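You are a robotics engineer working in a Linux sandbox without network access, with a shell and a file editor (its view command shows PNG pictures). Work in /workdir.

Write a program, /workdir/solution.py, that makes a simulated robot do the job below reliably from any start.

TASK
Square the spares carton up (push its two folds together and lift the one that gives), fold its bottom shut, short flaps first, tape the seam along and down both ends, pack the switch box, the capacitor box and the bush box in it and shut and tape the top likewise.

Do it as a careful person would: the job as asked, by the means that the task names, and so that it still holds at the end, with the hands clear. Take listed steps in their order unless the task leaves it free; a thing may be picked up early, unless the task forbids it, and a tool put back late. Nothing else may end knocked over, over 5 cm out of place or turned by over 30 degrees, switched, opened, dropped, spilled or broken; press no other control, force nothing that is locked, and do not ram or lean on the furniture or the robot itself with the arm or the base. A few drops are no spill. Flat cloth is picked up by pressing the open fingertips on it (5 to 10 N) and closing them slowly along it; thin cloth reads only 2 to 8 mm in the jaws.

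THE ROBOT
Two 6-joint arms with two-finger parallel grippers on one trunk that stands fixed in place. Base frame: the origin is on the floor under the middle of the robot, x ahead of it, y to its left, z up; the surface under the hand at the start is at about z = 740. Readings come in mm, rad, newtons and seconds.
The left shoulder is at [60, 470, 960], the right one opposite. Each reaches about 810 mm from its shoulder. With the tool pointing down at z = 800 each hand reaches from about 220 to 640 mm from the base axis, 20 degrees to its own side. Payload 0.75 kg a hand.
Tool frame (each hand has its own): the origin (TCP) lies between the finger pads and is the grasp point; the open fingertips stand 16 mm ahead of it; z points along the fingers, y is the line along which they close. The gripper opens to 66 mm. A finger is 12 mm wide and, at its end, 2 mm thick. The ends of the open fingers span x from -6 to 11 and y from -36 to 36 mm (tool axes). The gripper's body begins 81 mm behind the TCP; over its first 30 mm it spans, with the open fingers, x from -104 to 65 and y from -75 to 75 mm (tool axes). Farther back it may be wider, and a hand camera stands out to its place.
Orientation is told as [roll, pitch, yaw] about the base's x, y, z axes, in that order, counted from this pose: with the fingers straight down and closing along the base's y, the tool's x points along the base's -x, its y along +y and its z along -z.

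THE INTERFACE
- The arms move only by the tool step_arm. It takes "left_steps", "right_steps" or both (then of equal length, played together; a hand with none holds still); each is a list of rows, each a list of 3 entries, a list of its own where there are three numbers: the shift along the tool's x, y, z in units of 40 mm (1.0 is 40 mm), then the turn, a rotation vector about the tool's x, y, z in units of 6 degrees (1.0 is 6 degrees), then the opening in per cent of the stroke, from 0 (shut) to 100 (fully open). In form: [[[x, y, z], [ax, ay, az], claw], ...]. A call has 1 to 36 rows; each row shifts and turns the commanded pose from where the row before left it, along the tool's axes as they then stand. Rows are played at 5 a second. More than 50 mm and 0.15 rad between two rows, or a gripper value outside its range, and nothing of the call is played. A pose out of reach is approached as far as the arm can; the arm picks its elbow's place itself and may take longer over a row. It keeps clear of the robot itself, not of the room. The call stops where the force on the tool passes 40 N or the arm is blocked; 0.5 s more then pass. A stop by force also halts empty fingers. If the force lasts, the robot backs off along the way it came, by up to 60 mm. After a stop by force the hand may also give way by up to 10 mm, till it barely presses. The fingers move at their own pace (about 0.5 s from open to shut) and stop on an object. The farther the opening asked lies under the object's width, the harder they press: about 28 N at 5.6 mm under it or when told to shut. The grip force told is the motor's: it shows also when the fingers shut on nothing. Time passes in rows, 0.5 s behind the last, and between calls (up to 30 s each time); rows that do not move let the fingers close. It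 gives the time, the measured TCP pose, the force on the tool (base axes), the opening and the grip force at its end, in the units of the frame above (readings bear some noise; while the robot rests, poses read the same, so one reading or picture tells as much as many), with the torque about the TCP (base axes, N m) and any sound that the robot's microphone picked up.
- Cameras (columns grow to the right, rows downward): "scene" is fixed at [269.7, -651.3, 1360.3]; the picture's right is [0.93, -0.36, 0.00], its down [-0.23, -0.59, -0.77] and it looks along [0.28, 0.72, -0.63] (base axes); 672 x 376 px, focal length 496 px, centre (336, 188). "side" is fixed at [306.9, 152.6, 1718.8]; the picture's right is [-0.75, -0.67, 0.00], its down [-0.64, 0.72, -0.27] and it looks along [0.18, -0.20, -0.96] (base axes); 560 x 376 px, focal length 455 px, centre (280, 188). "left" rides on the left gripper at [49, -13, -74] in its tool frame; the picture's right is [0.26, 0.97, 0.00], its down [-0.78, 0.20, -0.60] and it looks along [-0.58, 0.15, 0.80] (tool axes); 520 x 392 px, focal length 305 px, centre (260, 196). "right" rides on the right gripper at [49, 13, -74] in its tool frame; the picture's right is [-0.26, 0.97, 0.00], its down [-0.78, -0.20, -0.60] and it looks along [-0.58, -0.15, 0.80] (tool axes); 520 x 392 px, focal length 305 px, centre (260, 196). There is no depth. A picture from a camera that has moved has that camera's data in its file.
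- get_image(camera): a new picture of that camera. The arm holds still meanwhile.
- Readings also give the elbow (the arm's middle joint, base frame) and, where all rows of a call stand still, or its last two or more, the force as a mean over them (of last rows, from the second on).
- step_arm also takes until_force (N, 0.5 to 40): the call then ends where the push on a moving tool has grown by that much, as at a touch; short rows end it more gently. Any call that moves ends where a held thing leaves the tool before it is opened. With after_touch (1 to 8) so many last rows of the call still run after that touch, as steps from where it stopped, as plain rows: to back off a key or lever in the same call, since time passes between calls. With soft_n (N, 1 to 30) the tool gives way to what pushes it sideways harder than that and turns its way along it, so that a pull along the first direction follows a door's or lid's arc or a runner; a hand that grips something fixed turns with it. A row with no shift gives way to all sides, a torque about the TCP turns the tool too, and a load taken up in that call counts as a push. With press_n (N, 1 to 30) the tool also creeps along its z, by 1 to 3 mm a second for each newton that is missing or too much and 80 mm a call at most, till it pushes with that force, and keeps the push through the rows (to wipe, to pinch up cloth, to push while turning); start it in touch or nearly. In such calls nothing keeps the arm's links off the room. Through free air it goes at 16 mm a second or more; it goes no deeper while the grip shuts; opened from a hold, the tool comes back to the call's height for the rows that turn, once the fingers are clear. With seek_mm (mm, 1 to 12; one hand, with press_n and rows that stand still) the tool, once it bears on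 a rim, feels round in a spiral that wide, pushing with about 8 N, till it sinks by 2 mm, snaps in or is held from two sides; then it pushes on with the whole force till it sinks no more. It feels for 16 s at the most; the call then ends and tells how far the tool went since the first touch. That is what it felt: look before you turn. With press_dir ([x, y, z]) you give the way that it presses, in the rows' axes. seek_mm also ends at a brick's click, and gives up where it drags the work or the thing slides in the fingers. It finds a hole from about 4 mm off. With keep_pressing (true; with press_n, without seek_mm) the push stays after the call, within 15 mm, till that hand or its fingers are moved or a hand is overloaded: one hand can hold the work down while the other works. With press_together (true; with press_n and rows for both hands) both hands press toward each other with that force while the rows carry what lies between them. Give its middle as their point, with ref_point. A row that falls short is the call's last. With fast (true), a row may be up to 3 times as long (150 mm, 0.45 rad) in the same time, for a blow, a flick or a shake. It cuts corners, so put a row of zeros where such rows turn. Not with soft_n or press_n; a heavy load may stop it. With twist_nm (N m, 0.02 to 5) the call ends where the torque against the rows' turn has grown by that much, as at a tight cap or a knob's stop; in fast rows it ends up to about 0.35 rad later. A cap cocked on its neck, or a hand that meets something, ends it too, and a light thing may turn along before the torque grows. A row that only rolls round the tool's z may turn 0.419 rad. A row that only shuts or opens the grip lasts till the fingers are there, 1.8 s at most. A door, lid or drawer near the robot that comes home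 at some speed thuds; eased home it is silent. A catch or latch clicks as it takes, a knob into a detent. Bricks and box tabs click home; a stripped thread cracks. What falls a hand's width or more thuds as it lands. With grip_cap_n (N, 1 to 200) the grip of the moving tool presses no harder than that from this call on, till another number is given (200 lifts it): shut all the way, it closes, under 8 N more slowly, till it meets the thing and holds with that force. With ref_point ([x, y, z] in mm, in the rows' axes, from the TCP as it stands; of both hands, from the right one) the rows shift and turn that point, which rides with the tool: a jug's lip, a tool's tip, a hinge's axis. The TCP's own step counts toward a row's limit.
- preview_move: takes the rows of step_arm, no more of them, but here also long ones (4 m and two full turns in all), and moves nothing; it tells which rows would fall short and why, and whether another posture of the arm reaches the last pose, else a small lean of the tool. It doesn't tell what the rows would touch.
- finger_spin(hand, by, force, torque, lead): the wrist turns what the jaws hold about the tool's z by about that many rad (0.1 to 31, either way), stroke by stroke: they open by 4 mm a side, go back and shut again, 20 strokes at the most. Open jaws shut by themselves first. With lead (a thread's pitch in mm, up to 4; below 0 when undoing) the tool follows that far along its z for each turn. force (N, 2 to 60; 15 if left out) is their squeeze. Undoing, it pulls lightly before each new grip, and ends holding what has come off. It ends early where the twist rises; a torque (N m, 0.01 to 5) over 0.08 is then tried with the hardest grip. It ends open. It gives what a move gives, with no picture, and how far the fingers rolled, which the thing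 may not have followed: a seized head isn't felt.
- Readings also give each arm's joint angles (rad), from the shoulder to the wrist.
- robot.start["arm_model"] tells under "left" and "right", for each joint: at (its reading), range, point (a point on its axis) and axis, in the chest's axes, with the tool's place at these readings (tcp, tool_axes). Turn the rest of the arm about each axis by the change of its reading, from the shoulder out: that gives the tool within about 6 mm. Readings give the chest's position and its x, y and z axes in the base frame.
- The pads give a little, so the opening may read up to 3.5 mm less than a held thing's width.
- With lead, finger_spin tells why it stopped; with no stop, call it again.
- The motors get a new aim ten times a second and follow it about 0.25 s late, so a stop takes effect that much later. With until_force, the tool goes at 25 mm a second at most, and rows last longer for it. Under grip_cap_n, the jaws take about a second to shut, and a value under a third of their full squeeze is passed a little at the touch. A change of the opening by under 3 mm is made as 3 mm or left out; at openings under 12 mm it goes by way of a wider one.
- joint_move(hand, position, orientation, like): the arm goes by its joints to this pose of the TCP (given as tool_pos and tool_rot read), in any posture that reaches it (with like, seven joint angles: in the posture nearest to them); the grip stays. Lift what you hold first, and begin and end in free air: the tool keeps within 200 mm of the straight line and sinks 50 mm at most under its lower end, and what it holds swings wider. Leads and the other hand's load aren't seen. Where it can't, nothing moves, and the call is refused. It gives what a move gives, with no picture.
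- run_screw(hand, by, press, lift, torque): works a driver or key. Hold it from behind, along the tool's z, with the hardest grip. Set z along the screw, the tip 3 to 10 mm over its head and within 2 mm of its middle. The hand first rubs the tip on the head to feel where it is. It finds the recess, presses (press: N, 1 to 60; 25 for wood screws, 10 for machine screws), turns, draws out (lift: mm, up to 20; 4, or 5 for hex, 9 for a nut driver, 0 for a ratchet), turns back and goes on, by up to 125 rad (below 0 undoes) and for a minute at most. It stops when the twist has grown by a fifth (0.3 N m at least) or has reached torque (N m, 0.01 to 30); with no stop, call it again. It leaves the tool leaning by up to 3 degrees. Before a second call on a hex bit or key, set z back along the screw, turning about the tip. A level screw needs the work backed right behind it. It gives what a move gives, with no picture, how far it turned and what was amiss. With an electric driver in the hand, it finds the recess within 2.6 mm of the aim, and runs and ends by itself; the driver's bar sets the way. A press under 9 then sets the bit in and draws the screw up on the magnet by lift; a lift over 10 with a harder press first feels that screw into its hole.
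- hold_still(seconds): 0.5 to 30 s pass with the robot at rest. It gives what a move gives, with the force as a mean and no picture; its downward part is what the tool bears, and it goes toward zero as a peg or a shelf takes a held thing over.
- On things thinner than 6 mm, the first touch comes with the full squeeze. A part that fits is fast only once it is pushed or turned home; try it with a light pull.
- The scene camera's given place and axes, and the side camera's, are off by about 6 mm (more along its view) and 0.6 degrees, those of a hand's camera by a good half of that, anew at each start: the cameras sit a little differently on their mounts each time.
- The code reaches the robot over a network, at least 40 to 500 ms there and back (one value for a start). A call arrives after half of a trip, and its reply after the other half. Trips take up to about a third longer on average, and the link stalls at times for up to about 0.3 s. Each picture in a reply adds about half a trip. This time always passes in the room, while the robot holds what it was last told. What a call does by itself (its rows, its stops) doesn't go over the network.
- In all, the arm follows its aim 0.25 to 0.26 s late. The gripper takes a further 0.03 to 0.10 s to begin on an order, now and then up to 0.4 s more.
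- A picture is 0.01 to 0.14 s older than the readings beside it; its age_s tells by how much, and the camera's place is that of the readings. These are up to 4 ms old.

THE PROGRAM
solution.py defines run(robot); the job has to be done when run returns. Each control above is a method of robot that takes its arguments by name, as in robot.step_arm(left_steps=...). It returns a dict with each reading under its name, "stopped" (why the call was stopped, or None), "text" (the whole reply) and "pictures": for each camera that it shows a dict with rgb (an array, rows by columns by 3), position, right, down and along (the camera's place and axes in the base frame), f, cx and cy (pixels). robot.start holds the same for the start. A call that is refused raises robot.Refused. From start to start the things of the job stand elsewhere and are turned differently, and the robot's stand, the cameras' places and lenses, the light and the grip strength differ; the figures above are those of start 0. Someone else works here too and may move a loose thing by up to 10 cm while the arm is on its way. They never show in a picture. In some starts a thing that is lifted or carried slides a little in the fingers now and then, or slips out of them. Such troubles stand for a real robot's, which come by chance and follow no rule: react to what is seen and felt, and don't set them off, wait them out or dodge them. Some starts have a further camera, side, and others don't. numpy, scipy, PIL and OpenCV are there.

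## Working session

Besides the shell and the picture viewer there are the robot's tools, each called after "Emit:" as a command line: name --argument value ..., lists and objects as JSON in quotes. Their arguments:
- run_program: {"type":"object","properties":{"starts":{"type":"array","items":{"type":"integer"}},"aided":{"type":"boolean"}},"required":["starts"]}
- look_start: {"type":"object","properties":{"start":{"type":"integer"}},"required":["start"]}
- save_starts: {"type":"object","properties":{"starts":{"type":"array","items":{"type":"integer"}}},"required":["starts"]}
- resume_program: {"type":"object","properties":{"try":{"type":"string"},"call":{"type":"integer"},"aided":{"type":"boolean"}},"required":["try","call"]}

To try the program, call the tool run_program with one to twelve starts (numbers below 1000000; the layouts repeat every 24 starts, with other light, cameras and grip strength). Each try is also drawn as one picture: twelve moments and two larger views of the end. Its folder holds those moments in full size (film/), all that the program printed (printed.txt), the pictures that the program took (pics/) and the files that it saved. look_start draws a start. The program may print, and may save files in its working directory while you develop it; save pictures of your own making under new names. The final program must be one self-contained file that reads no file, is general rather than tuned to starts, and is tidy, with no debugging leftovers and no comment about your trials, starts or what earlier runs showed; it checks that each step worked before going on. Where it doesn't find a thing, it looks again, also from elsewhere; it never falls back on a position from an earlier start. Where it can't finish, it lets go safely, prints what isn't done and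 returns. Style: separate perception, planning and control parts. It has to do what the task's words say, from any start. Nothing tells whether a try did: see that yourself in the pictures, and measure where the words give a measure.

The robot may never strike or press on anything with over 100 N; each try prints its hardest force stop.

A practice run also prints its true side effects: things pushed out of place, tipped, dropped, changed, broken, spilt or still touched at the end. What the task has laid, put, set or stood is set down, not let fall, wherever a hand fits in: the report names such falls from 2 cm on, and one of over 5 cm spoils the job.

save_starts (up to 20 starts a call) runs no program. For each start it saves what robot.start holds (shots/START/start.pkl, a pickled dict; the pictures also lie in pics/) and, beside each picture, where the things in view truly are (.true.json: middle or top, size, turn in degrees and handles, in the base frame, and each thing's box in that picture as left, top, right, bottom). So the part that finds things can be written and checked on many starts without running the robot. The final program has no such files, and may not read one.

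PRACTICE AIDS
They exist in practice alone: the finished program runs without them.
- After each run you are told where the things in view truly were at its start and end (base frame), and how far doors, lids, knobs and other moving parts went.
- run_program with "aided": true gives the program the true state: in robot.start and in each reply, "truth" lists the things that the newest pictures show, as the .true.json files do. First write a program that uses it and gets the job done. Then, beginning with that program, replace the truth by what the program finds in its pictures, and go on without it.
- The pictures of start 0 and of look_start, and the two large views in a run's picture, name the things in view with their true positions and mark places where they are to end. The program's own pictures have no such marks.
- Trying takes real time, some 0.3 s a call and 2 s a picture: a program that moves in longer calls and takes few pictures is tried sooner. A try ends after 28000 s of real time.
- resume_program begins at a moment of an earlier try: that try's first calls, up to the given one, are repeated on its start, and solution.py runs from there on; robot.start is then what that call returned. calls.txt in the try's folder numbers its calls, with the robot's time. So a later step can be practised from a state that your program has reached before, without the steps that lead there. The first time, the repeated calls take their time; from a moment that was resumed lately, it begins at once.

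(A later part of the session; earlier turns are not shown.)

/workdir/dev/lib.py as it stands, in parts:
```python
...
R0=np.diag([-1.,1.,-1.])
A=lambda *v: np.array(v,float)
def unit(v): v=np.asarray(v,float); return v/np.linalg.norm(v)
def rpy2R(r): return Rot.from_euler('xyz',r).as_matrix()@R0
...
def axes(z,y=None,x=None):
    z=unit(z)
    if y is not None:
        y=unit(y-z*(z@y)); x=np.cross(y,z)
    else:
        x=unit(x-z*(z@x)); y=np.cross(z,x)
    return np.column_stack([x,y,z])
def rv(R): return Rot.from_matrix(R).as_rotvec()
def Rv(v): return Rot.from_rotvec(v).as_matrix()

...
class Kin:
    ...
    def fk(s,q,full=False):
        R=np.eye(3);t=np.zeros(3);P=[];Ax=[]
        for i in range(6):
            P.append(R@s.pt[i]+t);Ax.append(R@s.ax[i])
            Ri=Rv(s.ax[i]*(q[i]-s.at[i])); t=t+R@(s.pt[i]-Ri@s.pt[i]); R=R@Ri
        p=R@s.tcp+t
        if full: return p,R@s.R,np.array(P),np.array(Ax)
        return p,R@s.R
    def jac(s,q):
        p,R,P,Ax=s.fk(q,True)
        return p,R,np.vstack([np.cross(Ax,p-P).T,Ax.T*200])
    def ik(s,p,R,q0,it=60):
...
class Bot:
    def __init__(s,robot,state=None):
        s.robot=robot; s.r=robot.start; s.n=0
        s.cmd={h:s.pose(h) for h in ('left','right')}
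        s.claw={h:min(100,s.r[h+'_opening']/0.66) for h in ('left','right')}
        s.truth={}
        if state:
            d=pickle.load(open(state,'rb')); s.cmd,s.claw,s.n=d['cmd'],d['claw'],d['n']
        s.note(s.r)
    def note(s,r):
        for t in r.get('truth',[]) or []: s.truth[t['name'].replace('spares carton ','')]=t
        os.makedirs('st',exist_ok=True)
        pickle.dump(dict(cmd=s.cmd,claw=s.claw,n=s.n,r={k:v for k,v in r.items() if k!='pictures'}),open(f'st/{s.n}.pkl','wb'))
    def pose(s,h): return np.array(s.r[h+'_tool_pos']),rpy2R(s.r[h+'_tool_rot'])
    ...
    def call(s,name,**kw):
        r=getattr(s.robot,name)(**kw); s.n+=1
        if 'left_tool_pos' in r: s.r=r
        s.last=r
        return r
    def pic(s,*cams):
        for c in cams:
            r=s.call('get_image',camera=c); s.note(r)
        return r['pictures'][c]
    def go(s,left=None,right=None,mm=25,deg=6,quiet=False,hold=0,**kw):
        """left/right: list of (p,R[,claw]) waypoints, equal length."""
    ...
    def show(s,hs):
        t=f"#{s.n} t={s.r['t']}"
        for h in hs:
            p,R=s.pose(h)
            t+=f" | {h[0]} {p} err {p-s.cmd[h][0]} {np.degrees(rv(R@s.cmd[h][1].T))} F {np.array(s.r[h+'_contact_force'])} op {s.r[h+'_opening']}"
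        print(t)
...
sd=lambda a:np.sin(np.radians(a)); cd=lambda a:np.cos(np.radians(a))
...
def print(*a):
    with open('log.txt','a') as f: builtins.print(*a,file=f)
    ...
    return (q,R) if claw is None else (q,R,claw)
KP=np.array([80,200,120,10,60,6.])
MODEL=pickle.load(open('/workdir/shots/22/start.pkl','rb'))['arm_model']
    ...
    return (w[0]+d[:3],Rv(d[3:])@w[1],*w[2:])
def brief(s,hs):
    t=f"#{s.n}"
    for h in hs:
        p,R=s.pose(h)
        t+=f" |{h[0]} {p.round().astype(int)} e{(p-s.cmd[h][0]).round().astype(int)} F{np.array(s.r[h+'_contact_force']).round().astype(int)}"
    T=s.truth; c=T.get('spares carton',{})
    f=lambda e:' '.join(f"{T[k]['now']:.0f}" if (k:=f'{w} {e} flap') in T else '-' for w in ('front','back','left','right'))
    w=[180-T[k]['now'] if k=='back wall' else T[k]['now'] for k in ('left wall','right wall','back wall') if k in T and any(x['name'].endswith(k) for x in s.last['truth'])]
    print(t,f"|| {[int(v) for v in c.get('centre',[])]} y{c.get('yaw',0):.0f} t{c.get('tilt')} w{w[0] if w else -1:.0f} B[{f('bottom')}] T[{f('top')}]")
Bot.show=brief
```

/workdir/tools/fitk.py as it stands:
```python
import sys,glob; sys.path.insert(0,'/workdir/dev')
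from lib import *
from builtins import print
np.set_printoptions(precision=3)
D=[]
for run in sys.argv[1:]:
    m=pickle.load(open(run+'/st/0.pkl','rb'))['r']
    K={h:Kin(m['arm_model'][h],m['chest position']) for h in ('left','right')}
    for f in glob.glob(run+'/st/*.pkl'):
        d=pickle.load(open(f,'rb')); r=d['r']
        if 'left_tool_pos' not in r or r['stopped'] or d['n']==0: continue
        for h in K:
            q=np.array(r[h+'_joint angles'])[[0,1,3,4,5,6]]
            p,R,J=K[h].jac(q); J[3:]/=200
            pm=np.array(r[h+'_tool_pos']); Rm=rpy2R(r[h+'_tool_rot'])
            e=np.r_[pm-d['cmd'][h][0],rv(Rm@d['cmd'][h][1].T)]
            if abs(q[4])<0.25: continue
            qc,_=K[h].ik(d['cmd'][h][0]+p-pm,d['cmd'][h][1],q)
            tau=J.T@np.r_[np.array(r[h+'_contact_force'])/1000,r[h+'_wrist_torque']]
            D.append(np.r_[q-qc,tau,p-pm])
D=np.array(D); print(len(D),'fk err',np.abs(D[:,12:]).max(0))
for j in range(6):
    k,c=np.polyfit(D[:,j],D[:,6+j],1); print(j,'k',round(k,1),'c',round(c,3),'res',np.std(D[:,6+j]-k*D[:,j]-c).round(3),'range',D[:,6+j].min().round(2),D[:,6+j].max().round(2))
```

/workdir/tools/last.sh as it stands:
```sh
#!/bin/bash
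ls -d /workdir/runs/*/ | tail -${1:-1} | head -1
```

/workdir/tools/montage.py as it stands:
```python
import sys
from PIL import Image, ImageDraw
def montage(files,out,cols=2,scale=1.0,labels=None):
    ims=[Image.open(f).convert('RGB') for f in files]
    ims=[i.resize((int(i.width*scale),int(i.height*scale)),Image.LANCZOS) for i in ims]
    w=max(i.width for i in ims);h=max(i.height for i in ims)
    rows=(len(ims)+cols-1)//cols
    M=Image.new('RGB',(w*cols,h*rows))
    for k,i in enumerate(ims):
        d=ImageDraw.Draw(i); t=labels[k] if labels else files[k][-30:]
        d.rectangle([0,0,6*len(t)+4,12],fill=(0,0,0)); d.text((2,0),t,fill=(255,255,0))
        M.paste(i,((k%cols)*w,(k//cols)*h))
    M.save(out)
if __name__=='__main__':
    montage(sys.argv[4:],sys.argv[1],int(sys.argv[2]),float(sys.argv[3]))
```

```bash
cd /workdir; R=$(tools/last.sh); cat $R/log.txt; P=$R/pics; python3 tools/montage.py view/a.png 2 0.9 $(ls $P/*scene.png | sed -n '2,6p')
```

```text
#1 |l [451 180 866] e[-1  4  1] F[-3  2  0] |r [ 452 -253  871] e[0 3 5] F[0 0 2] || [452, 30, 742] y-90 t0 w2 B[0 0 0 -] T[0 0 0 -]
#2 |l [456 168 790] e[4 2 5] F[0 0 1] |r [ 454 -250  791] e[2 2 5] F[0 0 0] || [452, 30, 742] y-90 t0 w2 B[0 0 0 -] T[0 0 0 -]
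#3 |l [456 167 760] e[4 2 4] F[0 1 2] |r [ 454 -249  759] e[2 2 4] F[0 0 1] || [452, 30, 742] y-90 t0 w2 B[0 0 0 -] T[0 0 0 -]
#4 |l [449 149 763] e[17 26 -3] F[ 1 11  6] |r [ 445 -232  759] e[ 12 -25  -3] F[  2 -13   4] || [450, 32, 742] y-90 t0 w2 B[0 0 0 -] T[0 0 0 -]
#5 |l [429  74 771] e[2 4 1] F[-3  3  1] |r [ 425 -230  834] e[-2  3 -5] F[ 2  2 -1] || [446, 38, 742] y-91 t0 w2 B[0 0 0 -] T[0 0 0 -]
#6 |l [422  56 776] e[ 2  5 -1] F[-2  3  0] |r [ 420 -214  837] e[-2 -1 -4] F[ 0 -1  0] || [446, 38, 742] y-91 t0 w2 B[0 0 0 -] T[0 0 0 -]
#7 |l [417  40 782] e[2 4 0] F[-2  3  1] |r [ 415 -198  840] e[-2 -1 -2] F[-1  0 -1] || [446, 38, 742] y-91 t0 w2 B[0 0 0 -] T[0 0 0 -]
#8 |l [411  27 787] e[ 2  5 -1] F[-3  3  1] |r [ 410 -182  843] e[-1 -1  0] F[-1 -1  0] || [446, 38, 742] y-91 t0 w2 B[0 0 0 -] T[0 0 0 -]
#10 |l [432  52 772] e[ -6 -17  14] F[ 0 -4  8] |r [ 431 -234  872] e[-5  1 -9] F[ 2  1 -3] || [448, 39, 742] y-91 t0 w2 B[0 0 0 -] T[0 0 0 -]
#11 |l [433  53 774] e[ -5 -19  17] F[-4 -3 11] |r [ 434 -201  897] e[-1 -3  1] F[-3 -2  0] || [448, 40, 742] y-91 t0 w2 B[0 0 0 -] T[0 0 0 -]
#12 |l [444  63 774] e[  5 -11  20] F[-1  0 11] |r [ 434 -162  902] e[-1 -2  2] F[-2 -3  0] || [449, 39, 742] y-92 t0 w2 B[0 0 0 -] T[0 0 0 -]
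#14 |l [442  65 773] e[ 4 -6 16] F[-3  2 14] |r [ 434 -195  889] e[-2  3 -6] F[ 5  3 -1] || [449, 39, 742] y-92 t0 w2 B[0 0 0 -] T[0 0 0 -]
#15 |l [441  64 772] e[ 3 -5 14] F[-4  1 13] |r [ 435 -232  876] e[-2  3 -5] F[4 2 0] || [450, 39, 742] y-92 t0 w2 B[0 0 0 -] T[0 0 0 -]
#16 |l [441  63 770] e[ 3 -4 11] F[-4  2 10] |r [ 435 -262  852] e[-2  3 -5] F[ 3  1 -1] || [450, 39, 742] y-92 t0 w2 B[0 0 0 -] T[0 0 0 -]
#17 |l [444  62 775] e[  5 -11  20] F[-1  0 12] |r [ 434 -162  902] e[-1 -2  1] F[-3 -2  0] || [450, 39, 742] y-92 t0 w2 B[0 0 0 -] T[0 0 0 -]
#18 |l [445  64 775] e[  7 -12  22] F[-1 -2 14] |r [ 435 -124  896] e[ 0 -2  1] F[-4 -2  0] || [450, 39, 742] y-92 t0 w2 B[0 0 0 -] T[0 0 0 -]
#19 |l [447  67 774] e[  9 -10  24] F[-1  0 16] |r [435 -88 881] e[ 1 -2  2] F[-3 -4  0] || [450, 39, 742] y-92 t0 w2 B[0 0 0 -] T[0 0 0 -]
#21 |l [446  66 775] e[ 7 -9 22] F[-2  0 14] |r [ 433 -119  887] e[-2  3 -8] F[ 4  3 -1] || [450, 39, 742] y-92 t0 w2 B[0 0 0 -] T[0 0 0 -]
#22 |l [444  66 774] e[ 6 -7 20] F[-3  1 15] |r [ 433 -157  893] e[-2  3 -7] F[4 3 0] || [450, 39, 742] y-92 t0 w2 B[0 0 0 -] T[0 0 0 -]
#23 |l [443  65 773] e[ 4 -7 17] F[-4  1 14] |r [ 434 -195  890] e[-2  4 -5] F[ 3  3 -1] || [450, 39, 742] y-92 t0 w2 B[0 0 0 -] T[0 0 0 -]
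#24 |l [441  64 772] e[ 4 -6 14] F[-3  1 14] |r [ 434 -232  875] e[-2  3 -6] F[ 4  3 -1] || [450, 39, 742] y-92 t0 w2 B[0 0 0 -] T[0 0 0 -]
#25 |l [441  63 771] e[ 3 -4 12] F[-4  3 10] |r [ 434 -261  853] e[-3  4 -4] F[ 3  2 -1] || [450, 39, 742] y-92 t0 w2 B[0 0 0 -] T[0 0 0 -]
```

View /workdir/view/a.png

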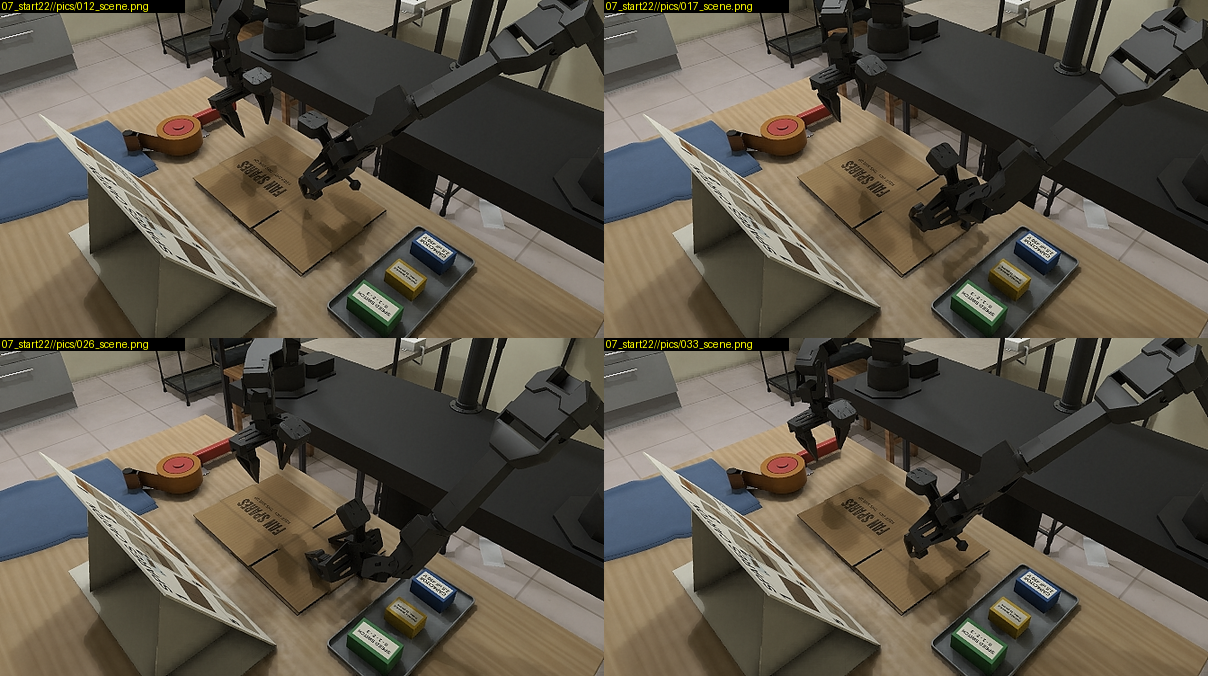

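```bash
cd /workdir; python3 -c "import matplotlib" ; cat >> tools/fitk.py <<'E'
from PIL import Image,ImageDraw
M=Image.new('RGB',(1500,700),'white');d=ImageDraw.Draw(M)
for j in range(6):
    ox,oy=(j%3)*500+250,(j//3)*350+175
    sx=230/np.abs(D[:,j]).max(); sy=160/np.abs(D[:,6+j]).max()
    d.line([ox-240,oy,ox+240,oy],fill='gray');d.line([ox,oy-170,ox,oy+170],fill='gray')
    d.text((ox-240,oy-170),f'j{j} x max {np.abs(D[:,j]).max():.3f} y max {np.abs(D[:,6+j]).max():.2f}',fill='black')
    for i,r in enumerate(D): d.ellipse([ox+r[j]*sx-2,oy-r[6+j]*sy-2,ox+r[j]*sx+2,oy-r[6+j]*sy+2],fill='red' if i%2 else 'blue')
M.save('view/a.png')
E
python3 tools/fitk.py runs/004* runs/005* runs/007*
```

```text
114 fk err [0.927 0.857 1.062]
0 k 79.7 c 0.155 res 0.545 range -5.37 2.68
1 k 183.0 c -0.651 res 1.618 range -15.12 1.5
2 k 115.5 c -0.088 res 0.864 range -5.19 1.68
3 k 14.5 c -0.095 res 0.577 range -2.25 1.55
4 k 66.4 c 0.089 res 0.605 range -1.07 2.68
5 k 9.2 c 0.014 res 0.146 range -0.75 0.54Traceback (most recent call last):
  File "<string>", line 1, in <module>
    import matplotlib
ModuleNotFoundError: No module named 'matplotlib'
```

View /workdir/view/a.png

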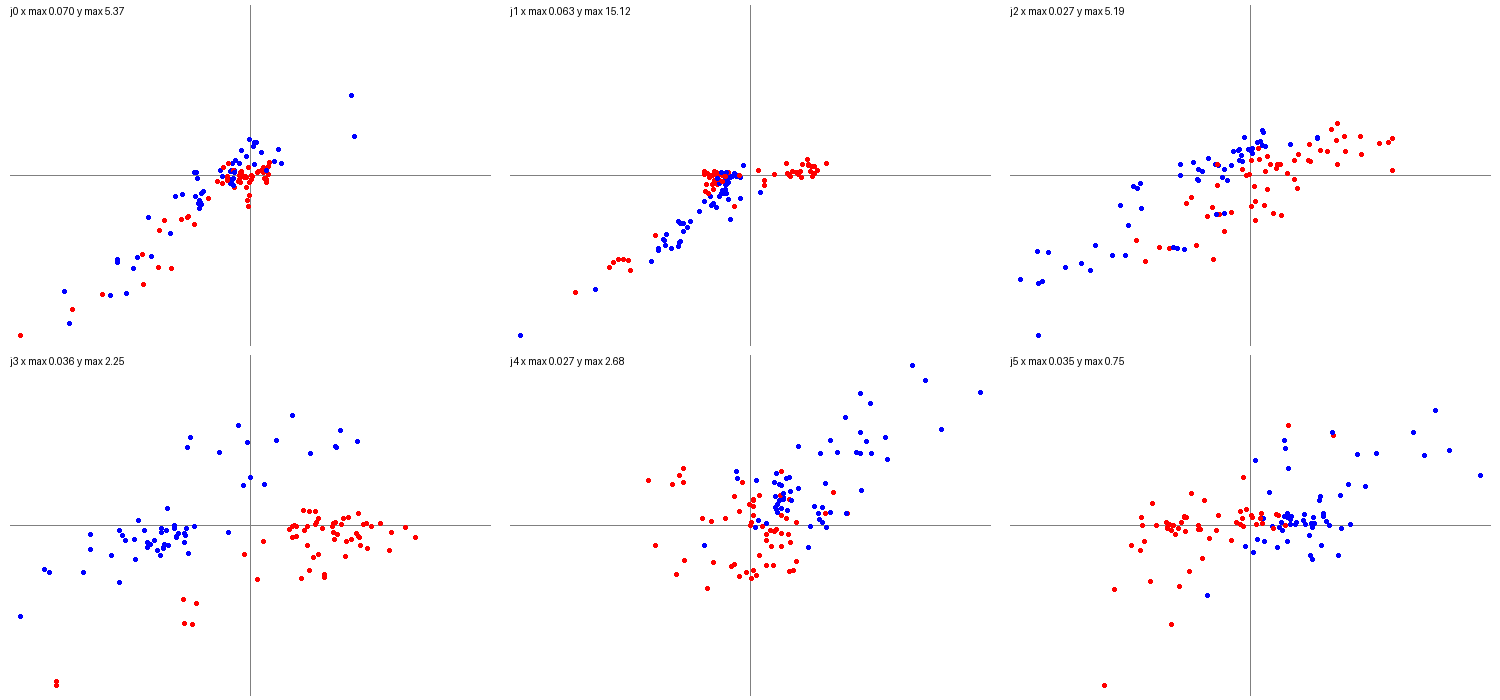

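```bash
cd /workdir; cat > tools/fitk.py <<'E'
import sys,glob; sys.path.insert(0,'/workdir/dev')
from lib import *
from builtins import print
from scipy.optimize import least_squares
np.set_printoptions(precision=4)
S=[]
for run in sys.argv[1:]:
    m=pickle.load(open(run+'/st/0.pkl','rb'))
    K={h:Kin(m['r']['arm_model'][h],m['r']['chest position']) for h in ('left','right')}
    prev={h:np.array(m['r'][h+'_joint angles'])[[0,1,3,4,5,6]] for h in K}; sg={h:np.zeros(6) for h in K}
    for n in range(0,999):
        f=f'{run}/st/{n}.pkl'
        if not os.path.exists(f): break
        d=pickle.load(open(f,'rb')); r=d['r']
        if 'left_tool_pos' not in r: continue
        if r['stopped']: break
        for h in K:
            q=np.array(r[h+'_joint angles'])[[0,1,3,4,5,6]]
            p,R,P,Ax=K[h].fk(q,True);_,_,J=K[h].jac(q); J[3:]/=200
            dq=q-prev[h]; sg[h]=np.where(np.abs(dq)>0.004,np.sign(dq),sg[h]); prev[h]=q
            pm=np.array(r[h+'_tool_pos']); Rm=rpy2R(r[h+'_tool_rot'])
            p0,Ra=m['cmd'][h]; Q=R0@Ra.T
            pc=p0+Q@(d['cmd'][h][0]-p0); Rc=Q@d['cmd'][h][1]
            e=np.r_[pm-pc,rv(Rm@Rc.T)]
            tau=J[:3].T@np.array(r[h+'_contact_force'])/1000+J[3:].T@np.array(r[h+'_wrist_torque'])
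            def g(c,upto): return np.array([np.cross(Ax[j],c-P[j])@(-Z)/100 if j<upto else 0 for j in range(6)])
            G=np.array([g(p-100*R[:,2],6),g(p-100*R[:,2]-100*R[:,0],6)-g(p-100*R[:,2],6),g(P[4],3),g(P[2],2)])
            S.append((h,J,e,tau,G,sg[h].copy(),n))
def res(x):
    out=[]
    for h,J,e,tau,G,sg,n in S:
        dq=(tau+x[6:10]@G)*x[:6]/100-sg*x[10:16]/100
        r=e-J@dq; r[:3]+=x[16:19] if h=='left' else x[19:22]
        out.append(np.r_[r[:3],r[3:]*200])
    return np.array(out).ravel()
o=least_squares(res,np.r_[np.ones(6),np.zeros(16)],loss='soft_l1',f_scale=2)
print('k',100/o.x[:6]);print('m',o.x[6:10]);print('fric',o.x[10:16]/100);print(o.x[16:]); print(res(o.x).reshape(-1,6).std(0))
E
python3 tools/fitk.py runs/004* runs/005* runs/006* runs/007*
```

```text
k [ 85.1713 254.4014 259.4317  51.4723 332.6041  49.5924]
m [0.3872 0.01   0.2701 0.7493]
fric [ 0.0045  0.0066 -0.      0.0013 -0.0002  0.0004]
[ -1.0719  -0.4061  -7.1547  -1.1908  -1.0584 -11.0117]
[1.7676 1.9539 2.4057 0.8408 1.1742 1.3063]
```

```bash
cd /workdir; python3 - <<'E'
s=open('dev/lib.py').read()
i=s.index('KP=np.array')
j=s.index('def brief')
s=s[:i]+'''KP=np.array([85,254,259,51,330,50.]); MASS=np.array([0.387,0.01,0.27,0.75])
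MODEL=pickle.load(open('/workdir/shots/22/start.pkl','rb'))['arm_model']
KIN={h:Kin(MODEL[h]) for h in MODEL}
def deflection(h,q,F=(0,0,0)):
    """measured minus commanded pose while the hand pushes with F"""
    p,R,P,Ax=KIN[h].fk(q,True); J=np.vstack([np.cross(Ax,p-P).T,Ax.T])
    def g(c,upto): return np.cross(Ax,c-P)@(-Z)/100*(np.arange(6)<upto)
    tau=MASS[0]*g(p-100*R[:,2],6)+MASS[2]*g(P[4],3)+MASS[3]*g(P[2],2)-J[:3].T@np.array(F,float)/1000
    return J@(tau/KP)
def mv(b,left=None,right=None,**kw):
    """waypoints (p,R[,claw[,F]]) are where the tool is wanted"""
    W={}
    for h,ws in (('left',left),('right',right)):
        if ws is None: continue
        q=b.q(h); W[h]=[]; c=b.claw[h]
        for w in (ws if isinstance(ws,list) else [ws]):
            q,e=KIN[h].ik(w[0],w[1],q)
            if e>3: print('   UNREACH',h,w[0],round(e),q)
            d=deflection(h,q,w[3] if len(w)>3 else (0,0,0))
            c=c if len(w)<3 or w[2] is None else w[2]
            W[h].append((w[0]-d[:3],Rv(-d[3:])@w[1],c)); b.want[h]=(w[0],w[1])
    return b.go(**W,**kw)
Bot.mv=mv
def at(p,R,off=(0,0,16),claw=None,F=(0,0,0)): return (np.array(p,float)-R@np.array(off,float),R,claw,F)
'''+s[j:]
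s=s.replace("e{(p-s.cmd[h][0]).round().astype(int)}","e{(p-s.want[h][0]).round().astype(int)}")
s=s.replace("""        s.claw={h:min""","""        s.want=dict(s.cmd)
        s.cmd={h:(s.pose(h)[0]-deflection(h,s.q(h))[:3],R0.copy()) for h in s.cmd}
        s.claw={h:min""")
s=s.replace("s.cmd,s.claw,s.n=d['cmd'],d['claw'],d['n']","s.cmd,s.claw,s.n=d['cmd'],d['claw'],d['n']; s.truth=d.get('truth',{})").replace("n=s.n,r=","n=s.n,truth=s.truth,r=")
open('dev/lib.py','w').write(s)
E
cat > solution.py <<'E'
import sys; sys.path.insert(0,'/workdir/dev')
from lib import *
def run(robot):
    b=Bot(robot)
    RL=lambda t:axes(A(0,-sd(t),-cd(t)),x=Y)
    RR=lambda t:axes(A(0,sd(t),-cd(t)),x=-Y)
    b.mv(left=at([452,170,850],RL(20)),right=at([452,-255,850],RR(10)),mm=40,deg=8)
    b.mv(left=at([452,160,770],RL(20)),right=at([452,-250,770],RR(10)))
    b.mv(left=at([452,160,740],RL(20)),right=at([452,-250,738],RR(10)),hold=2)
    def two(yl,pr,F,tl=20,tr=10,**k):
        pl=A(452,yl,743); pr=A(452,*pr); u=unit(pl-pr)*F
        b.mv(left=at(pl,RL(tl),F=-u*A(1,1,0)-2*Z),right=at(pr,RR(tr),F=u),hold=2,**k)
    two(146,(-236,740),8,mm=5)
    two(100,(-274,820),10,mm=8)
    for F in (14,17,20,23,26):
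        two(100,(-274,820),F,mm=4)
        if b.truth['left wall']['now']>10: break
    else: return
    b.pic('scene')
    def sq(a,F=2,yl=60):
        two(yl+6,(yl-226-150*cd(a),735+150*sd(a)),F,tl=20+max(0,a-30)*0.5,tr=0,mm=10,deg=4)
    for a in (60,75,90): sq(a)
    b.pic('scene')
    for a in (75,60,45,90,105,120): sq(a)
    b.pic('scene')
    for a in (105,90,75,60,45): sq(a)
    b.pic('scene')
E
```

```text
(no output)
```

Emit:
run_program --starts '[22]' --aided true

```text
start 22: the program ran to its end; ended at 20 s after 10 calls; force stops 0; side effects: spares carton right is still touched; spares carton left is still touched; spares carton back is still touched; picture: runs/008_start22/film.png
truly, at the start (base frame, mm): spares carton middle [452.0, 30.0, 742.0], turned -90.0 degrees; switch box middle [537.0, 285.0, 762.0], turned -87.0 degrees; spares carton inside top [410.0, 30.0, 818.0], turned -90.0 degrees; capacitor box middle [367.0, 285.0, 761.0], turned -93.0 degrees; bush box middle [452.0, 285.0, 759.0], turned -90.0 degrees; spares tray middle [452.0, 285.0, 746.0], turned -90.0 degrees; spares carton back bottom flap middle [366.0, -120.0, 751.0], turned to 0.0 degrees (shut 90.0, open 0.0); spares carton front bottom flap middle [366.0, 30.0, 742.0], turned to 0.0 degrees (shut 90.0, open 0.0); spares carton left bottom flap middle [370.0, 65.0, 748.0], turned to 0.0 degrees (shut 90.0, open 0.0); spares carton back wall middle [452.0, -120.0, 751.0], turned to 178.0 degrees (shut 90.0, open 0.0); spares carton left wall middle [452.0, 65.0, 748.0], turned to 2.0 degrees (shut 90.0, open 0.0); spares carton back top flap middle [539.0, -120.0, 751.0], turned to 0.0 degrees (shut 90.0, open 0.0); spares carton front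 top flap middle [539.0, 30.0, 742.0], turned to 0.0 degrees (shut 90.0, open 0.0); spares carton left top flap middle [535.0, 65.0, 748.0], turned to 0.0 degrees (shut 90.0, open 0.0); leaflet middle [742.0, -45.0, 873.0], turned -90.0 degrees; red tape gun middle [472.0, -375.0, 769.0], turned 0.0 degrees
truly, at the end (base frame, mm): spares carton middle [453.0, -15.0, 763.0], turned -89.0 degrees; switch box middle [537.0, 285.0, 762.0], turned -87.0 degrees; spares carton inside top [411.0, -1.0, 839.0], turned -89.0 degrees; capacitor box middle [367.0, 285.0, 761.0], turned -93.0 degrees; bush box middle [452.0, 285.0, 759.0], turned -90.0 degrees; spares carton left wall middle [452.0, 20.0, 763.0], turned to 2.1 degrees (shut 90.0, open 0.0); spares carton right wall middle [455.0, -197.0, 802.0], turned to 2.1 degrees (shut 90.0, open 0.0); spares carton left bottom flap middle [370.0, 19.0, 764.0], turned to 0.0 degrees (shut 90.0, open 0.0); spares carton left top flap middle [535.0, 21.0, 762.0], turned to -0.0 degrees (shut 90.0, open 0.0); spares carton back wall middle [455.0, -161.0, 802.0], turned to 177.9 degrees (shut 90.0, open 0.0); red tape gun middle [472.0, -375.0, 769.0], turned 0.0 degrees; spares carton front bottom flap middle [367.0, -16.0, 764.0], turned to -0.0 degrees (shut 90.0, open 0.0); spares carton back bottom flap middle [369.0, -162.0, 803.0], turned to 0.0 degrees (shut 90.0, open 0.0); spares carton front top flap middle [539.0, -14.0, 763.0], turned to 0.3 degrees (shut 90.0, open 0.0); spares carton back top flap middle [541.0, -160.0, 801.0], turned to 0.0 degrees (shut 90.0, open 0.0); spares tray middle [452.0, 285.0, 746.0], turned -90.0 degrees
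truly, parts that move: spares carton back bottom flap turns from 90 (shut) to 0 (open) degrees: 0 at the start, 0 to 0 on the way, 0 at the end; spares carton front bottom flap turns from 90 (shut) to 0 (open) degrees: 0 at the start, 0 to 0 on the way, -0 at the end; spares carton left bottom flap turns from 90 (shut) to 0 (open) degrees: 0 at the start, 0 to 0 on the way, 0 at the end; spares carton back wall turns from 90 (shut) to 0 (open) degrees: 178 at the start, 177.9 to 178 on the way, 177.9 at the end; spares carton left wall turns from 90 (shut) to 0 (open) degrees: 2 at the start, 2 to 2.1 on the way, 2.1 at the end; spares carton back top flap turns from 90 (shut) to 0 (open) degrees: 0 at the start, 0 to 0 on the way, 0 at the end; spares carton front top flap turns from 90 (shut) to 0 (open) degrees: 0 at the start, 0 to 0.3 on the way, 0.3 at the end; spares carton left top flap turns from 90 (shut) to 0 (open) degrees: 0 at the start, 0 to 0 on the way, -0 at the end
```

```bash
cd /workdir; R=$(tools/last.sh); cat $R/log.txt | sed 's/B\[.*//'; P=$R/pics; python3 tools/montage.py view/a.png 2 0.9 $(ls $P/*scene.png | sed -n '2,6p')
```

```text
#1 |l [451 179 868] e[-1  4  2] F[-3  2  0] |r [ 455 -255  870] e[3 3 4] F[0 0 2] || [452, 30, 742] y-90 t0 w2 
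#2 |l [456 167 791] e[4 1 6] F[0 0 1] |r [ 457 -252  790] e[5 1 4] F[0 0 0] || [452, 30, 742] y-90 t0 w2 
#3 |l [456 167 761] e[4 1 6] F[0 1 2] |r [ 458 -251  759] e[6 2 5] F[-2 -2 10] || [452, 30, 742] y-90 t0 w2 
#4 |l [446 148 760] e[-6 -4  2] F[-6  9  3] |r [ 454 -236  760] e[2 3 4] F[-4 -8  3] || [450, 29, 742] y-89 t0 w2 
#5 |l [450 107 760] e[-2  1  2] F[-5 13  2] |r [ 454 -270  830] e[ 2  7 -5] F[ 4 -6  1] || [452, -12, 763] y-89 t11 w2 
#6 |l [450 105 760] e[-2  0  2] F[-2 15  1] |r [ 454 -271  831] e[ 2  6 -5] F[  4 -10   1] || [453, -14, 763] y-89 t11 w2 
#7 |l [450 105 760] e[-2  0  2] F[-5 18  3] |r [ 454 -271  831] e[ 2  5 -5] F[  3 -13   2] || [453, -14, 763] y-89 t11 w2 
#8 |l [450 104 760] e[-2 -1  2] F[-4 20  4] |r [ 453 -272  831] e[ 1  5 -4] F[  4 -15   2] || [452, -15, 763] y-89 t11 w2 
#9 |l [450 104 760] e[-2 -1  2] F[-4 24  5] |r [ 454 -272  832] e[ 2  5 -3] F[  0 -20   3] || [452, -15, 763] y-89 t11 w2 
#10 |l [450 104 760] e[-2 -2  2] F[-7 28  4] |r [ 454 -272  833] e[ 2  5 -3] F[  2 -24   4] || [453, -15, 763] y-89 t11 w2 Traceback (most recent call last):
  File "/workdir/tools/montage.py", line 15, in <module>
    montage(sys.argv[4:],sys.argv[1],int(sys.argv[2]),float(sys.argv[3]))
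    ~~~~~~~^^^^^^^^^^^^^^^^^^^^^^^^^^^^^^^^^^^^^^^^^^^^^^^^^^^^^^^^^^^^^^
  File "/workdir/tools/montage.py", line 6, in montage
    w=max(i.width for i in ims);h=max(i.height for i in ims)
ValueError: max() iterable argument is empty
```

View /workdir/view/a.png

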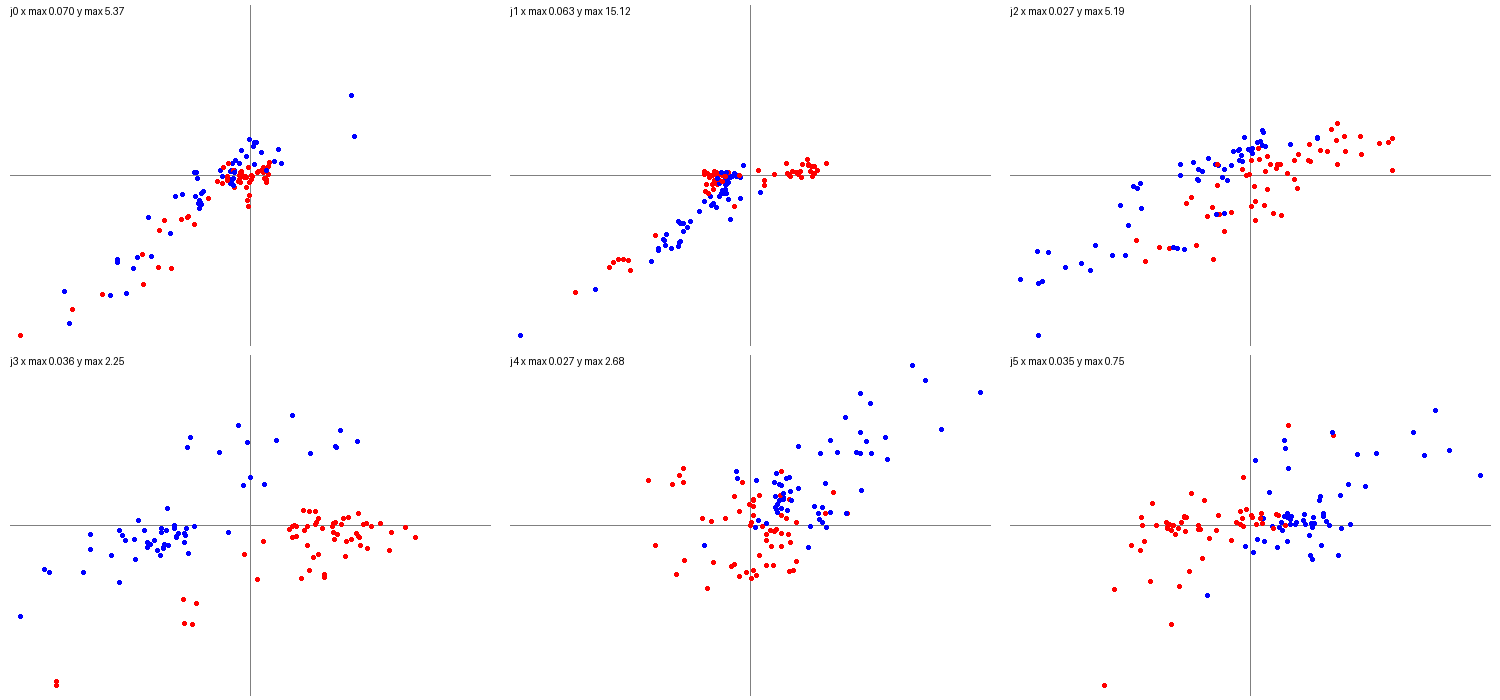

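```bash
cd /workdir; sed -i 's/w{w\[0\] if w else -1:.0f}/w{w[0] if w else -1:.1f}/' dev/lib.py; cat > solution.py <<'E'
import sys; sys.path.insert(0,'/workdir/dev')
from lib import *
def run(robot):
    b=Bot(robot,'/workdir/runs/008_start22/st/5.pkl'); b.want=dict(b.cmd)
    RL=lambda t:axes(A(0,-sd(t),-cd(t)),x=Y)
    RR=lambda t:axes(A(0,sd(t),-cd(t)),x=-Y)
    def two(yl,pr,F,tl=20,tr=10,**k):
        pl=A(452,yl,743); pr=A(452,*pr); u=unit(pl-pr)*F
        b.mv(left=at(pl,RL(tl),F=-u*A(1,1,0)-2*Z),right=at(pr,RR(tr),F=u),hold=2,**k)
    b.pic('right','left')
    for tl,tr in ((20,10),(10,0),(5,-10),(5,-20),(20,-20),(35,-20),(35,0),(35,20),(35,40),(10,40)):
        print(tl,tr)
        two(100,(-274,820),20,tl,tr,mm=6,deg=3)
        if b.truth['left wall']['now']>10: break
    else: return
    b.pic('scene')
    def sq(a,F=2,yl=60):
        two(yl+6,(yl-226-150*cd(a),735+150*sd(a)),F,tl=20+max(0,a-30)*0.5,tr=0,mm=10,deg=4)
    for a in (60,75,90): sq(a)
    b.pic('scene')
    for a in (75,60,45,90,105,120): sq(a)
    b.pic('scene')
    for a in (105,90,75,60,45): sq(a)
    b.pic('scene')
E
cat > tools/show.sh <<'E'
#!/bin/bash
# usage: show.sh pattern cols scale  -> montage of the last run's pictures (without the start's)
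R=$(/workdir/tools/last.sh); rm -f /workdir/view/a.png
python3 /workdir/tools/montage.py /workdir/view/a.png ${2:-3} ${3:-0.9} $(ls $R/pics/*.png | grep -v /000_ | grep -E "$1")
E
chmod +x tools/show.sh
```

```text
(no output)
```

Emit:
resume_program --try "008_start22" --call 5 --aided true

```text
start 22: the program ran to its end; ended at 57 s after 27 calls; force stops 0; side effects: spares carton left is still touched; spares carton right is still touched; picture: runs/009_start22/film.png
truly, at the start (base frame, mm): spares carton middle [452.0, 30.0, 742.0], turned -90.0 degrees; switch box middle [537.0, 285.0, 762.0], turned -87.0 degrees; spares carton inside top [410.0, 30.0, 818.0], turned -90.0 degrees; capacitor box middle [367.0, 285.0, 761.0], turned -93.0 degrees; bush box middle [452.0, 285.0, 759.0], turned -90.0 degrees; spares tray middle [452.0, 285.0, 746.0], turned -90.0 degrees; spares carton back bottom flap middle [366.0, -120.0, 751.0], turned to 0.0 degrees (shut 90.0, open 0.0); spares carton front bottom flap middle [366.0, 30.0, 742.0], turned to 0.0 degrees (shut 90.0, open 0.0); spares carton left bottom flap middle [370.0, 65.0, 748.0], turned to 0.0 degrees (shut 90.0, open 0.0); spares carton back wall middle [452.0, -120.0, 751.0], turned to 178.0 degrees (shut 90.0, open 0.0); spares carton left wall middle [452.0, 65.0, 748.0], turned to 2.0 degrees (shut 90.0, open 0.0); spares carton back top flap middle [539.0, -120.0, 751.0], turned to 0.0 degrees (shut 90.0, open 0.0); spares carton front top flap middle [539.0, 30.0, 742.0], turned to 0.0 degrees (shut 90.0, open 0.0); spares carton left top flap middle [535.0, 65.0, 748.0], turned to 0.0 degrees (shut 90.0, open 0.0); leaflet middle [742.0, -45.0, 873.0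], turned -90.0 degrees; red tape gun middle [472.0, -375.0, 769.0], turned 0.0 degrees
truly, at the end (base frame, mm): spares carton middle [458.0, -51.0, 742.0], turned -89.0 degrees; switch box middle [537.0, 285.0, 762.0], turned -87.0 degrees; spares carton inside top [416.0, -52.0, 818.0], turned -89.0 degrees; capacitor box middle [367.0, 285.0, 761.0], turned -93.0 degrees; bush box middle [452.0, 285.0, 759.0], turned -90.0 degrees; spares carton left wall middle [457.0, 12.0, 803.0], turned to 50.3 degrees (shut 90.0, open 0.0); spares carton right wall middle [462.0, -210.0, 800.0], turned to 50.3 degrees (shut 90.0, open 0.0); spares carton left bottom flap middle [375.0, 11.0, 803.0], turned to 0.0 degrees (shut 90.0, open 0.0); spares carton left top flap middle [539.0, 15.0, 803.0], turned to -0.2 degrees (shut 90.0, open 0.0); spares carton right top flap middle [545.0, -208.0, 800.0], turned to 0.2 degrees (shut 90.0, open 0.0); spares carton back wall middle [461.0, -147.0, 861.0], turned to 129.7 degrees (shut 90.0, open 0.0); red tape gun middle [472.0, -375.0, 769.0], turned 0.0 degrees; spares carton back bottom flap middle [374.0, -149.0, 861.0], turned to 0.0 degrees (shut 90.0, open 0.0); spares carton front bottom flap middle [372.0, -53.0, 742.0], turned to 0.0 degrees (shut 90.0, open 0.0); spares carton front top flap middle [545.0, -49.0, 743.0], turned to 1.2 degrees (shut 90.0, open 0.0); spares carton back top flap middle [547.0, -145.0, 861.0], turned to 0.0 degrees (shut 90.0, open 0.0)
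truly, parts that move: spares carton back bottom flap turns from 90 (shut) to 0 (open) degrees: 0 at the start, 0 to 0 on the way, 0 at the end; spares carton front bottom flap turns from 90 (shut) to 0 (open) degrees: 0 at the start, 0 to 0 on the way, 0 at the end; spares carton left bottom flap turns from 90 (shut) to 0 (open) degrees: 0 at the start, 0 to 0 on the way, 0 at the end; spares carton back wall turns from 90 (shut) to 0 (open) degrees: 178 at the start, 58 to 178 on the way, 129.7 at the end; spares carton left wall turns from 90 (shut) to 0 (open) degrees: 2 at the start, 2 to 122 on the way, 50.3 at the end; spares carton back top flap turns from 90 (shut) to 0 (open) degrees: 0 at the start, 0 to 0 on the way, 0 at the end; spares carton front top flap turns from 90 (shut) to 0 (open) degrees: 0 at the start, 0 to 1.6 on the way, 1.2 at the end; spares carton left top flap turns from 90 (shut) to 0 (open) degrees: 0 at the start, -0.2 to 0 on the way, -0.2 at the end
```

```bash
cd /workdir; R=$(tools/last.sh); cat $R/log.txt | sed 's/B\[.*//'; tools/show.sh . 3 0.9
```

```text
20 10
#8 |l [450 105 760] e[-2  0  2] F[-7 22  4] |r [ 453 -271  831] e[ 1  6 -5] F[  3 -16   2] || [452, -14, 763] y-89 t11 w2.1 
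10 0
#9 |l [450 100 761] e[-2 -2  2] F[-4 21  1] |r [ 453 -271  837] e[1 3 1] F[ -2 -17   3] || [453, -17, 765] y-89 t12 w2.1 
5 -10
#10 |l [449  99 762] e[-3 -3  3] F[-5 21  2] |r [ 454 -269  837] e[2 2 1] F[  0 -18   4] || [453, -18, 764] y-89 t12 w2.1 
5 -20
#11 |l [449  98 762] e[-3 -3  3] F[-4 20  3] |r [ 454 -268  837] e[2 1 2] F[ -2 -20   3] || [453, -18, 765] y-88 t12 w2.1 
20 -20
#12 |l [450  99 760] e[-2 -6  2] F[ 0 18  8] |r [ 454 -268  837] e[2 0 2] F[ -1 -20   4] || [453, -19, 765] y-89 t12 w2.0 
35 -20
#13 |l [451  99 762] e[ -1 -10   6] F[ 1 17  7] |r [ 453 -268  837] e[1 1 2] F[ -2 -20   5] || [453, -19, 766] y-89 t12 w2.0 
35 0
#14 |l [450  98 762] e[ -2 -11   6] F[ 0 16  7] |r [ 453 -260  837] e[ 1 14  1] F[  5 -13   6] || [452, -23, 743] y-89 t1 w32.3 
#16 |l [458  84 762] e[6 9 5] F[-6 10  9] |r [ 455 -248  871] e[  3  -7 -10] F[ 2 -2 -2] || [458, -38, 744] y-90 t1 w49.2 
#17 |l [461  80 763] e[9 3 9] F[-1  8  8] |r [ 456 -210  898] e[ 4 -5  2] F[-3 -5  2] || [459, -43, 744] y-90 t2 w69.4 
#18 |l [462  82 764] e[10  4 11] F[0 6 8] |r [ 456 -169  907] e[ 4 -3  6] F[-3 -4  4] || [459, -44, 745] y-90 t2 w86.2 
#20 |l [460  79 763] e[8 3 8] F[-2  4 11] |r [ 454 -201  894] e[ 2  4 -2] F[3 0 3] || [458, -45, 742] y-88 t0 w74.2 
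#21 |l [458  78 762] e[6 3 6] F[0 4 9] |r [ 455 -239  877] e[ 3  2 -4] F[3 1 2] || [458, -45, 742] y-88 t0 w58.3 
#22 |l [454  76 760] e[2 3 3] F[-2  4  3] |r [ 454 -270  853] e[ 2  2 -4] F[4 0 0] || [455, -47, 742] y-88 t0 w43.8 
#23 |l [460  78 765] e[ 8  0 11] F[0 4 8] |r [ 453 -167  903] e[ 1 -1  2] F[-4 -4  1] || [459, -49, 742] y-89 t0 w88.4 
#24 |l [461  80 765] e[ 9  1 13] F[1 5 9] |r [ 453 -126  899] e[1 1 3] F[-4 -5  0] || [460, -50, 742] y-89 t0 w104.3 
#25 |l [463  83 769] e[11  3 19] F[-7 12 23] |r [453 -91 884] e[1 0 3] F[-4 -6  1] || [458, -55, 742] y-90 t0 w122.0 
#27 |l [460  80 764] e[ 8  1 13] F[-1  3 12] |r [ 449 -122  888] e[-3  5 -8] F[4 3 0] || [459, -51, 742] y-90 t0 w108.4 
#28 |l [456  76 764] e[ 4 -3 11] F[-1  2 10] |r [ 450 -160  894] e[-2  6 -7] F[4 3 0] || [459, -52, 742] y-89 t0 w94.5 
#29 |l [455  73 763] e[ 3 -4  8] F[ 1 -1  7] |r [ 450 -198  889] e[-2  7 -7] F[4 3 0] || [459, -52, 742] y-89 t0 w80.3 
#30 |l [452  72 762] e[ 0 -3  5] F[0 0 7] |r [ 452 -234  876] e[ 0  7 -4] F[3 2 0] || [459, -52, 742] y-89 t0 w65.7 
#31 |l [450  73 760] e[-2 -1  3] F[-4  2  3] |r [ 454 -266  854] e[ 2  6 -3] F[4 1 0] || [458, -51, 742] y-89 t0 w50.3 
```

View /workdir/view/a.png

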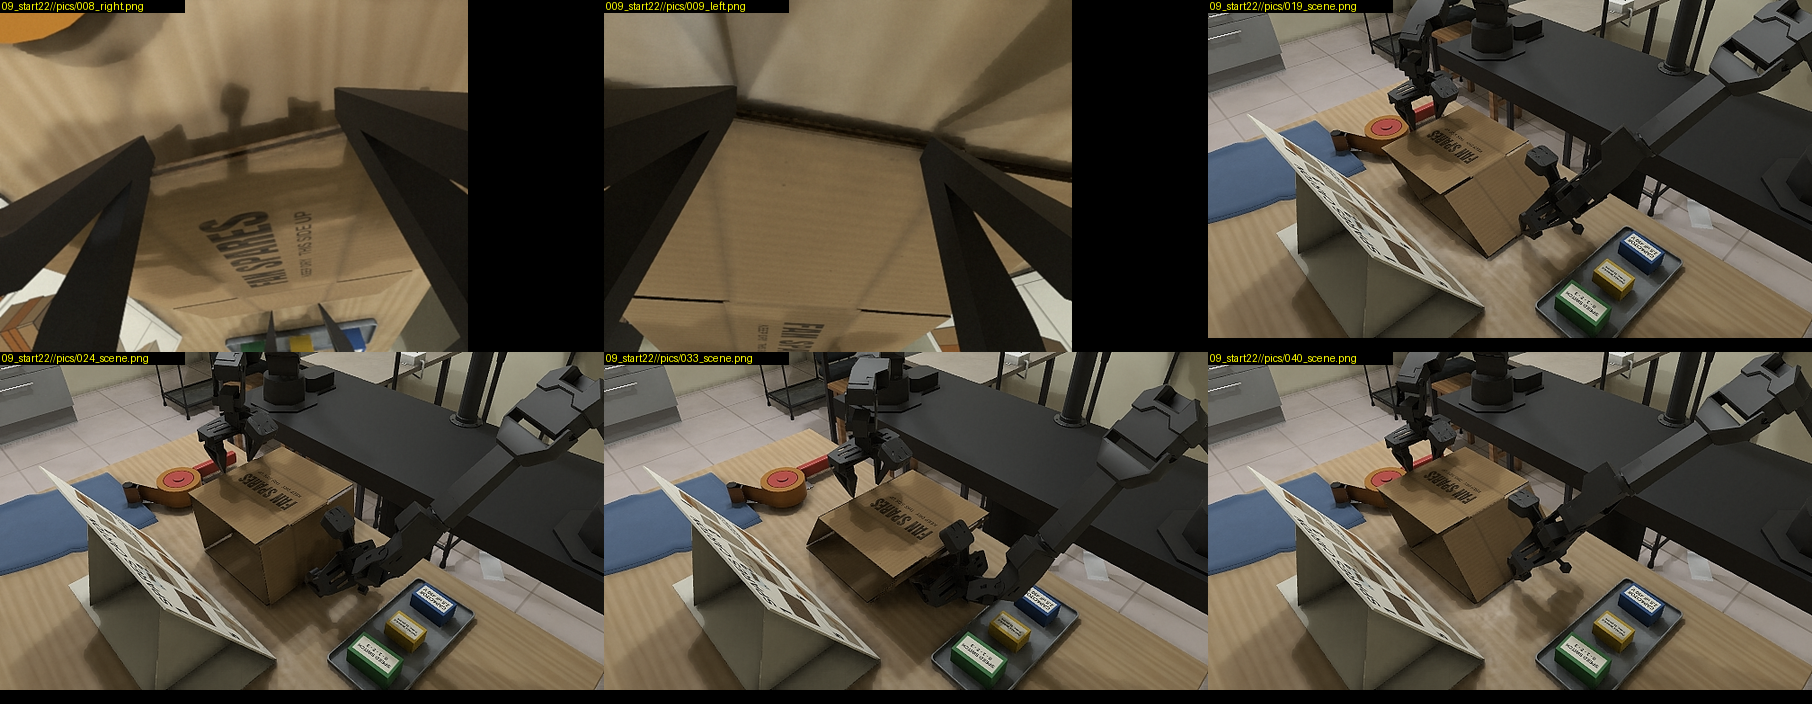

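```bash
cd /workdir; cat runs/009_start22/calls.txt | tr '\n' ';' | cut -c1-700; cat > solution.py <<'E'
import sys; sys.path.insert(0,'/workdir/dev')
from lib import *
def run(robot):
    b=Bot(robot,'/workdir/runs/009_start22/st/31.pkl'); b.want=dict(b.cmd)
    RL=lambda t:axes(A(0,-sd(t),-cd(t)),x=Y)
    RR=lambda t:axes(A(0,sd(t),-cd(t)),x=-Y)
    def sq(As,F=1,yl=58):
        L=[at(A(452,yl+6,742),RL(20+min(44,max(0,a-60)*0.7)),F=-2*Z) for a in As]
        R=[at(A(452,yl-226-150*cd(a),735+150*sd(a)),RR(0),F=F*Y) for a in As]
        b.mv(left=L,right=R,hold=2,mm=12,deg=4)
    sq([35]);sq([25]);sq([15])
    b.call('hold_still',seconds=5); b.note(b.r); b.show([])
    sq([30,45,60,75,90])
    b.call('hold_still',seconds=20); b.note(b.r); b.show([])
    sq([75]);sq([60]);sq([45]);sq([30]);sq([15])
    sq([30,45,60,75,90,105,120,132]); b.pic('scene')
    b.call('hold_still',seconds=20); b.note(b.r); b.show([])
    sq([120,105,90]);sq([75]);sq([60]);sq([45]);sq([30])
    b.call('hold_still',seconds=5); b.note(b.r); b.show([])
E
```

```text
1 3.0 s step_arm;2 4.5 s step_arm;3 6.0 s step_arm;4 8.5 s step_arm;5 11.8 s step_arm;6 12.0 s get_image;7 12.3 s get_image;8 14.5 s step_arm;9 16.3 s step_arm;10 18.2 s step_arm;11 20.3 s step_arm;12 22.4 s step_arm;13 24.5 s step_arm;14 27.0 s step_arm;15 27.2 s get_image;16 29.4 s step_arm;17 31.4 s step_arm;18 33.3 s step_arm;19 33.5 s get_image;20 35.5 s step_arm;21 37.4 s step_arm;22 39.3 s step_arm;23 42.8 s step_arm;24 44.7 s step_arm;25 46.6 s step_arm;26 46.9 s get_image;27 48.9 s step_arm;28 50.8 s step_arm;29 52.7 s step_arm;30 54.6 s step_arm;31 56.5 s step_arm;32 56.7 s get_image;
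```

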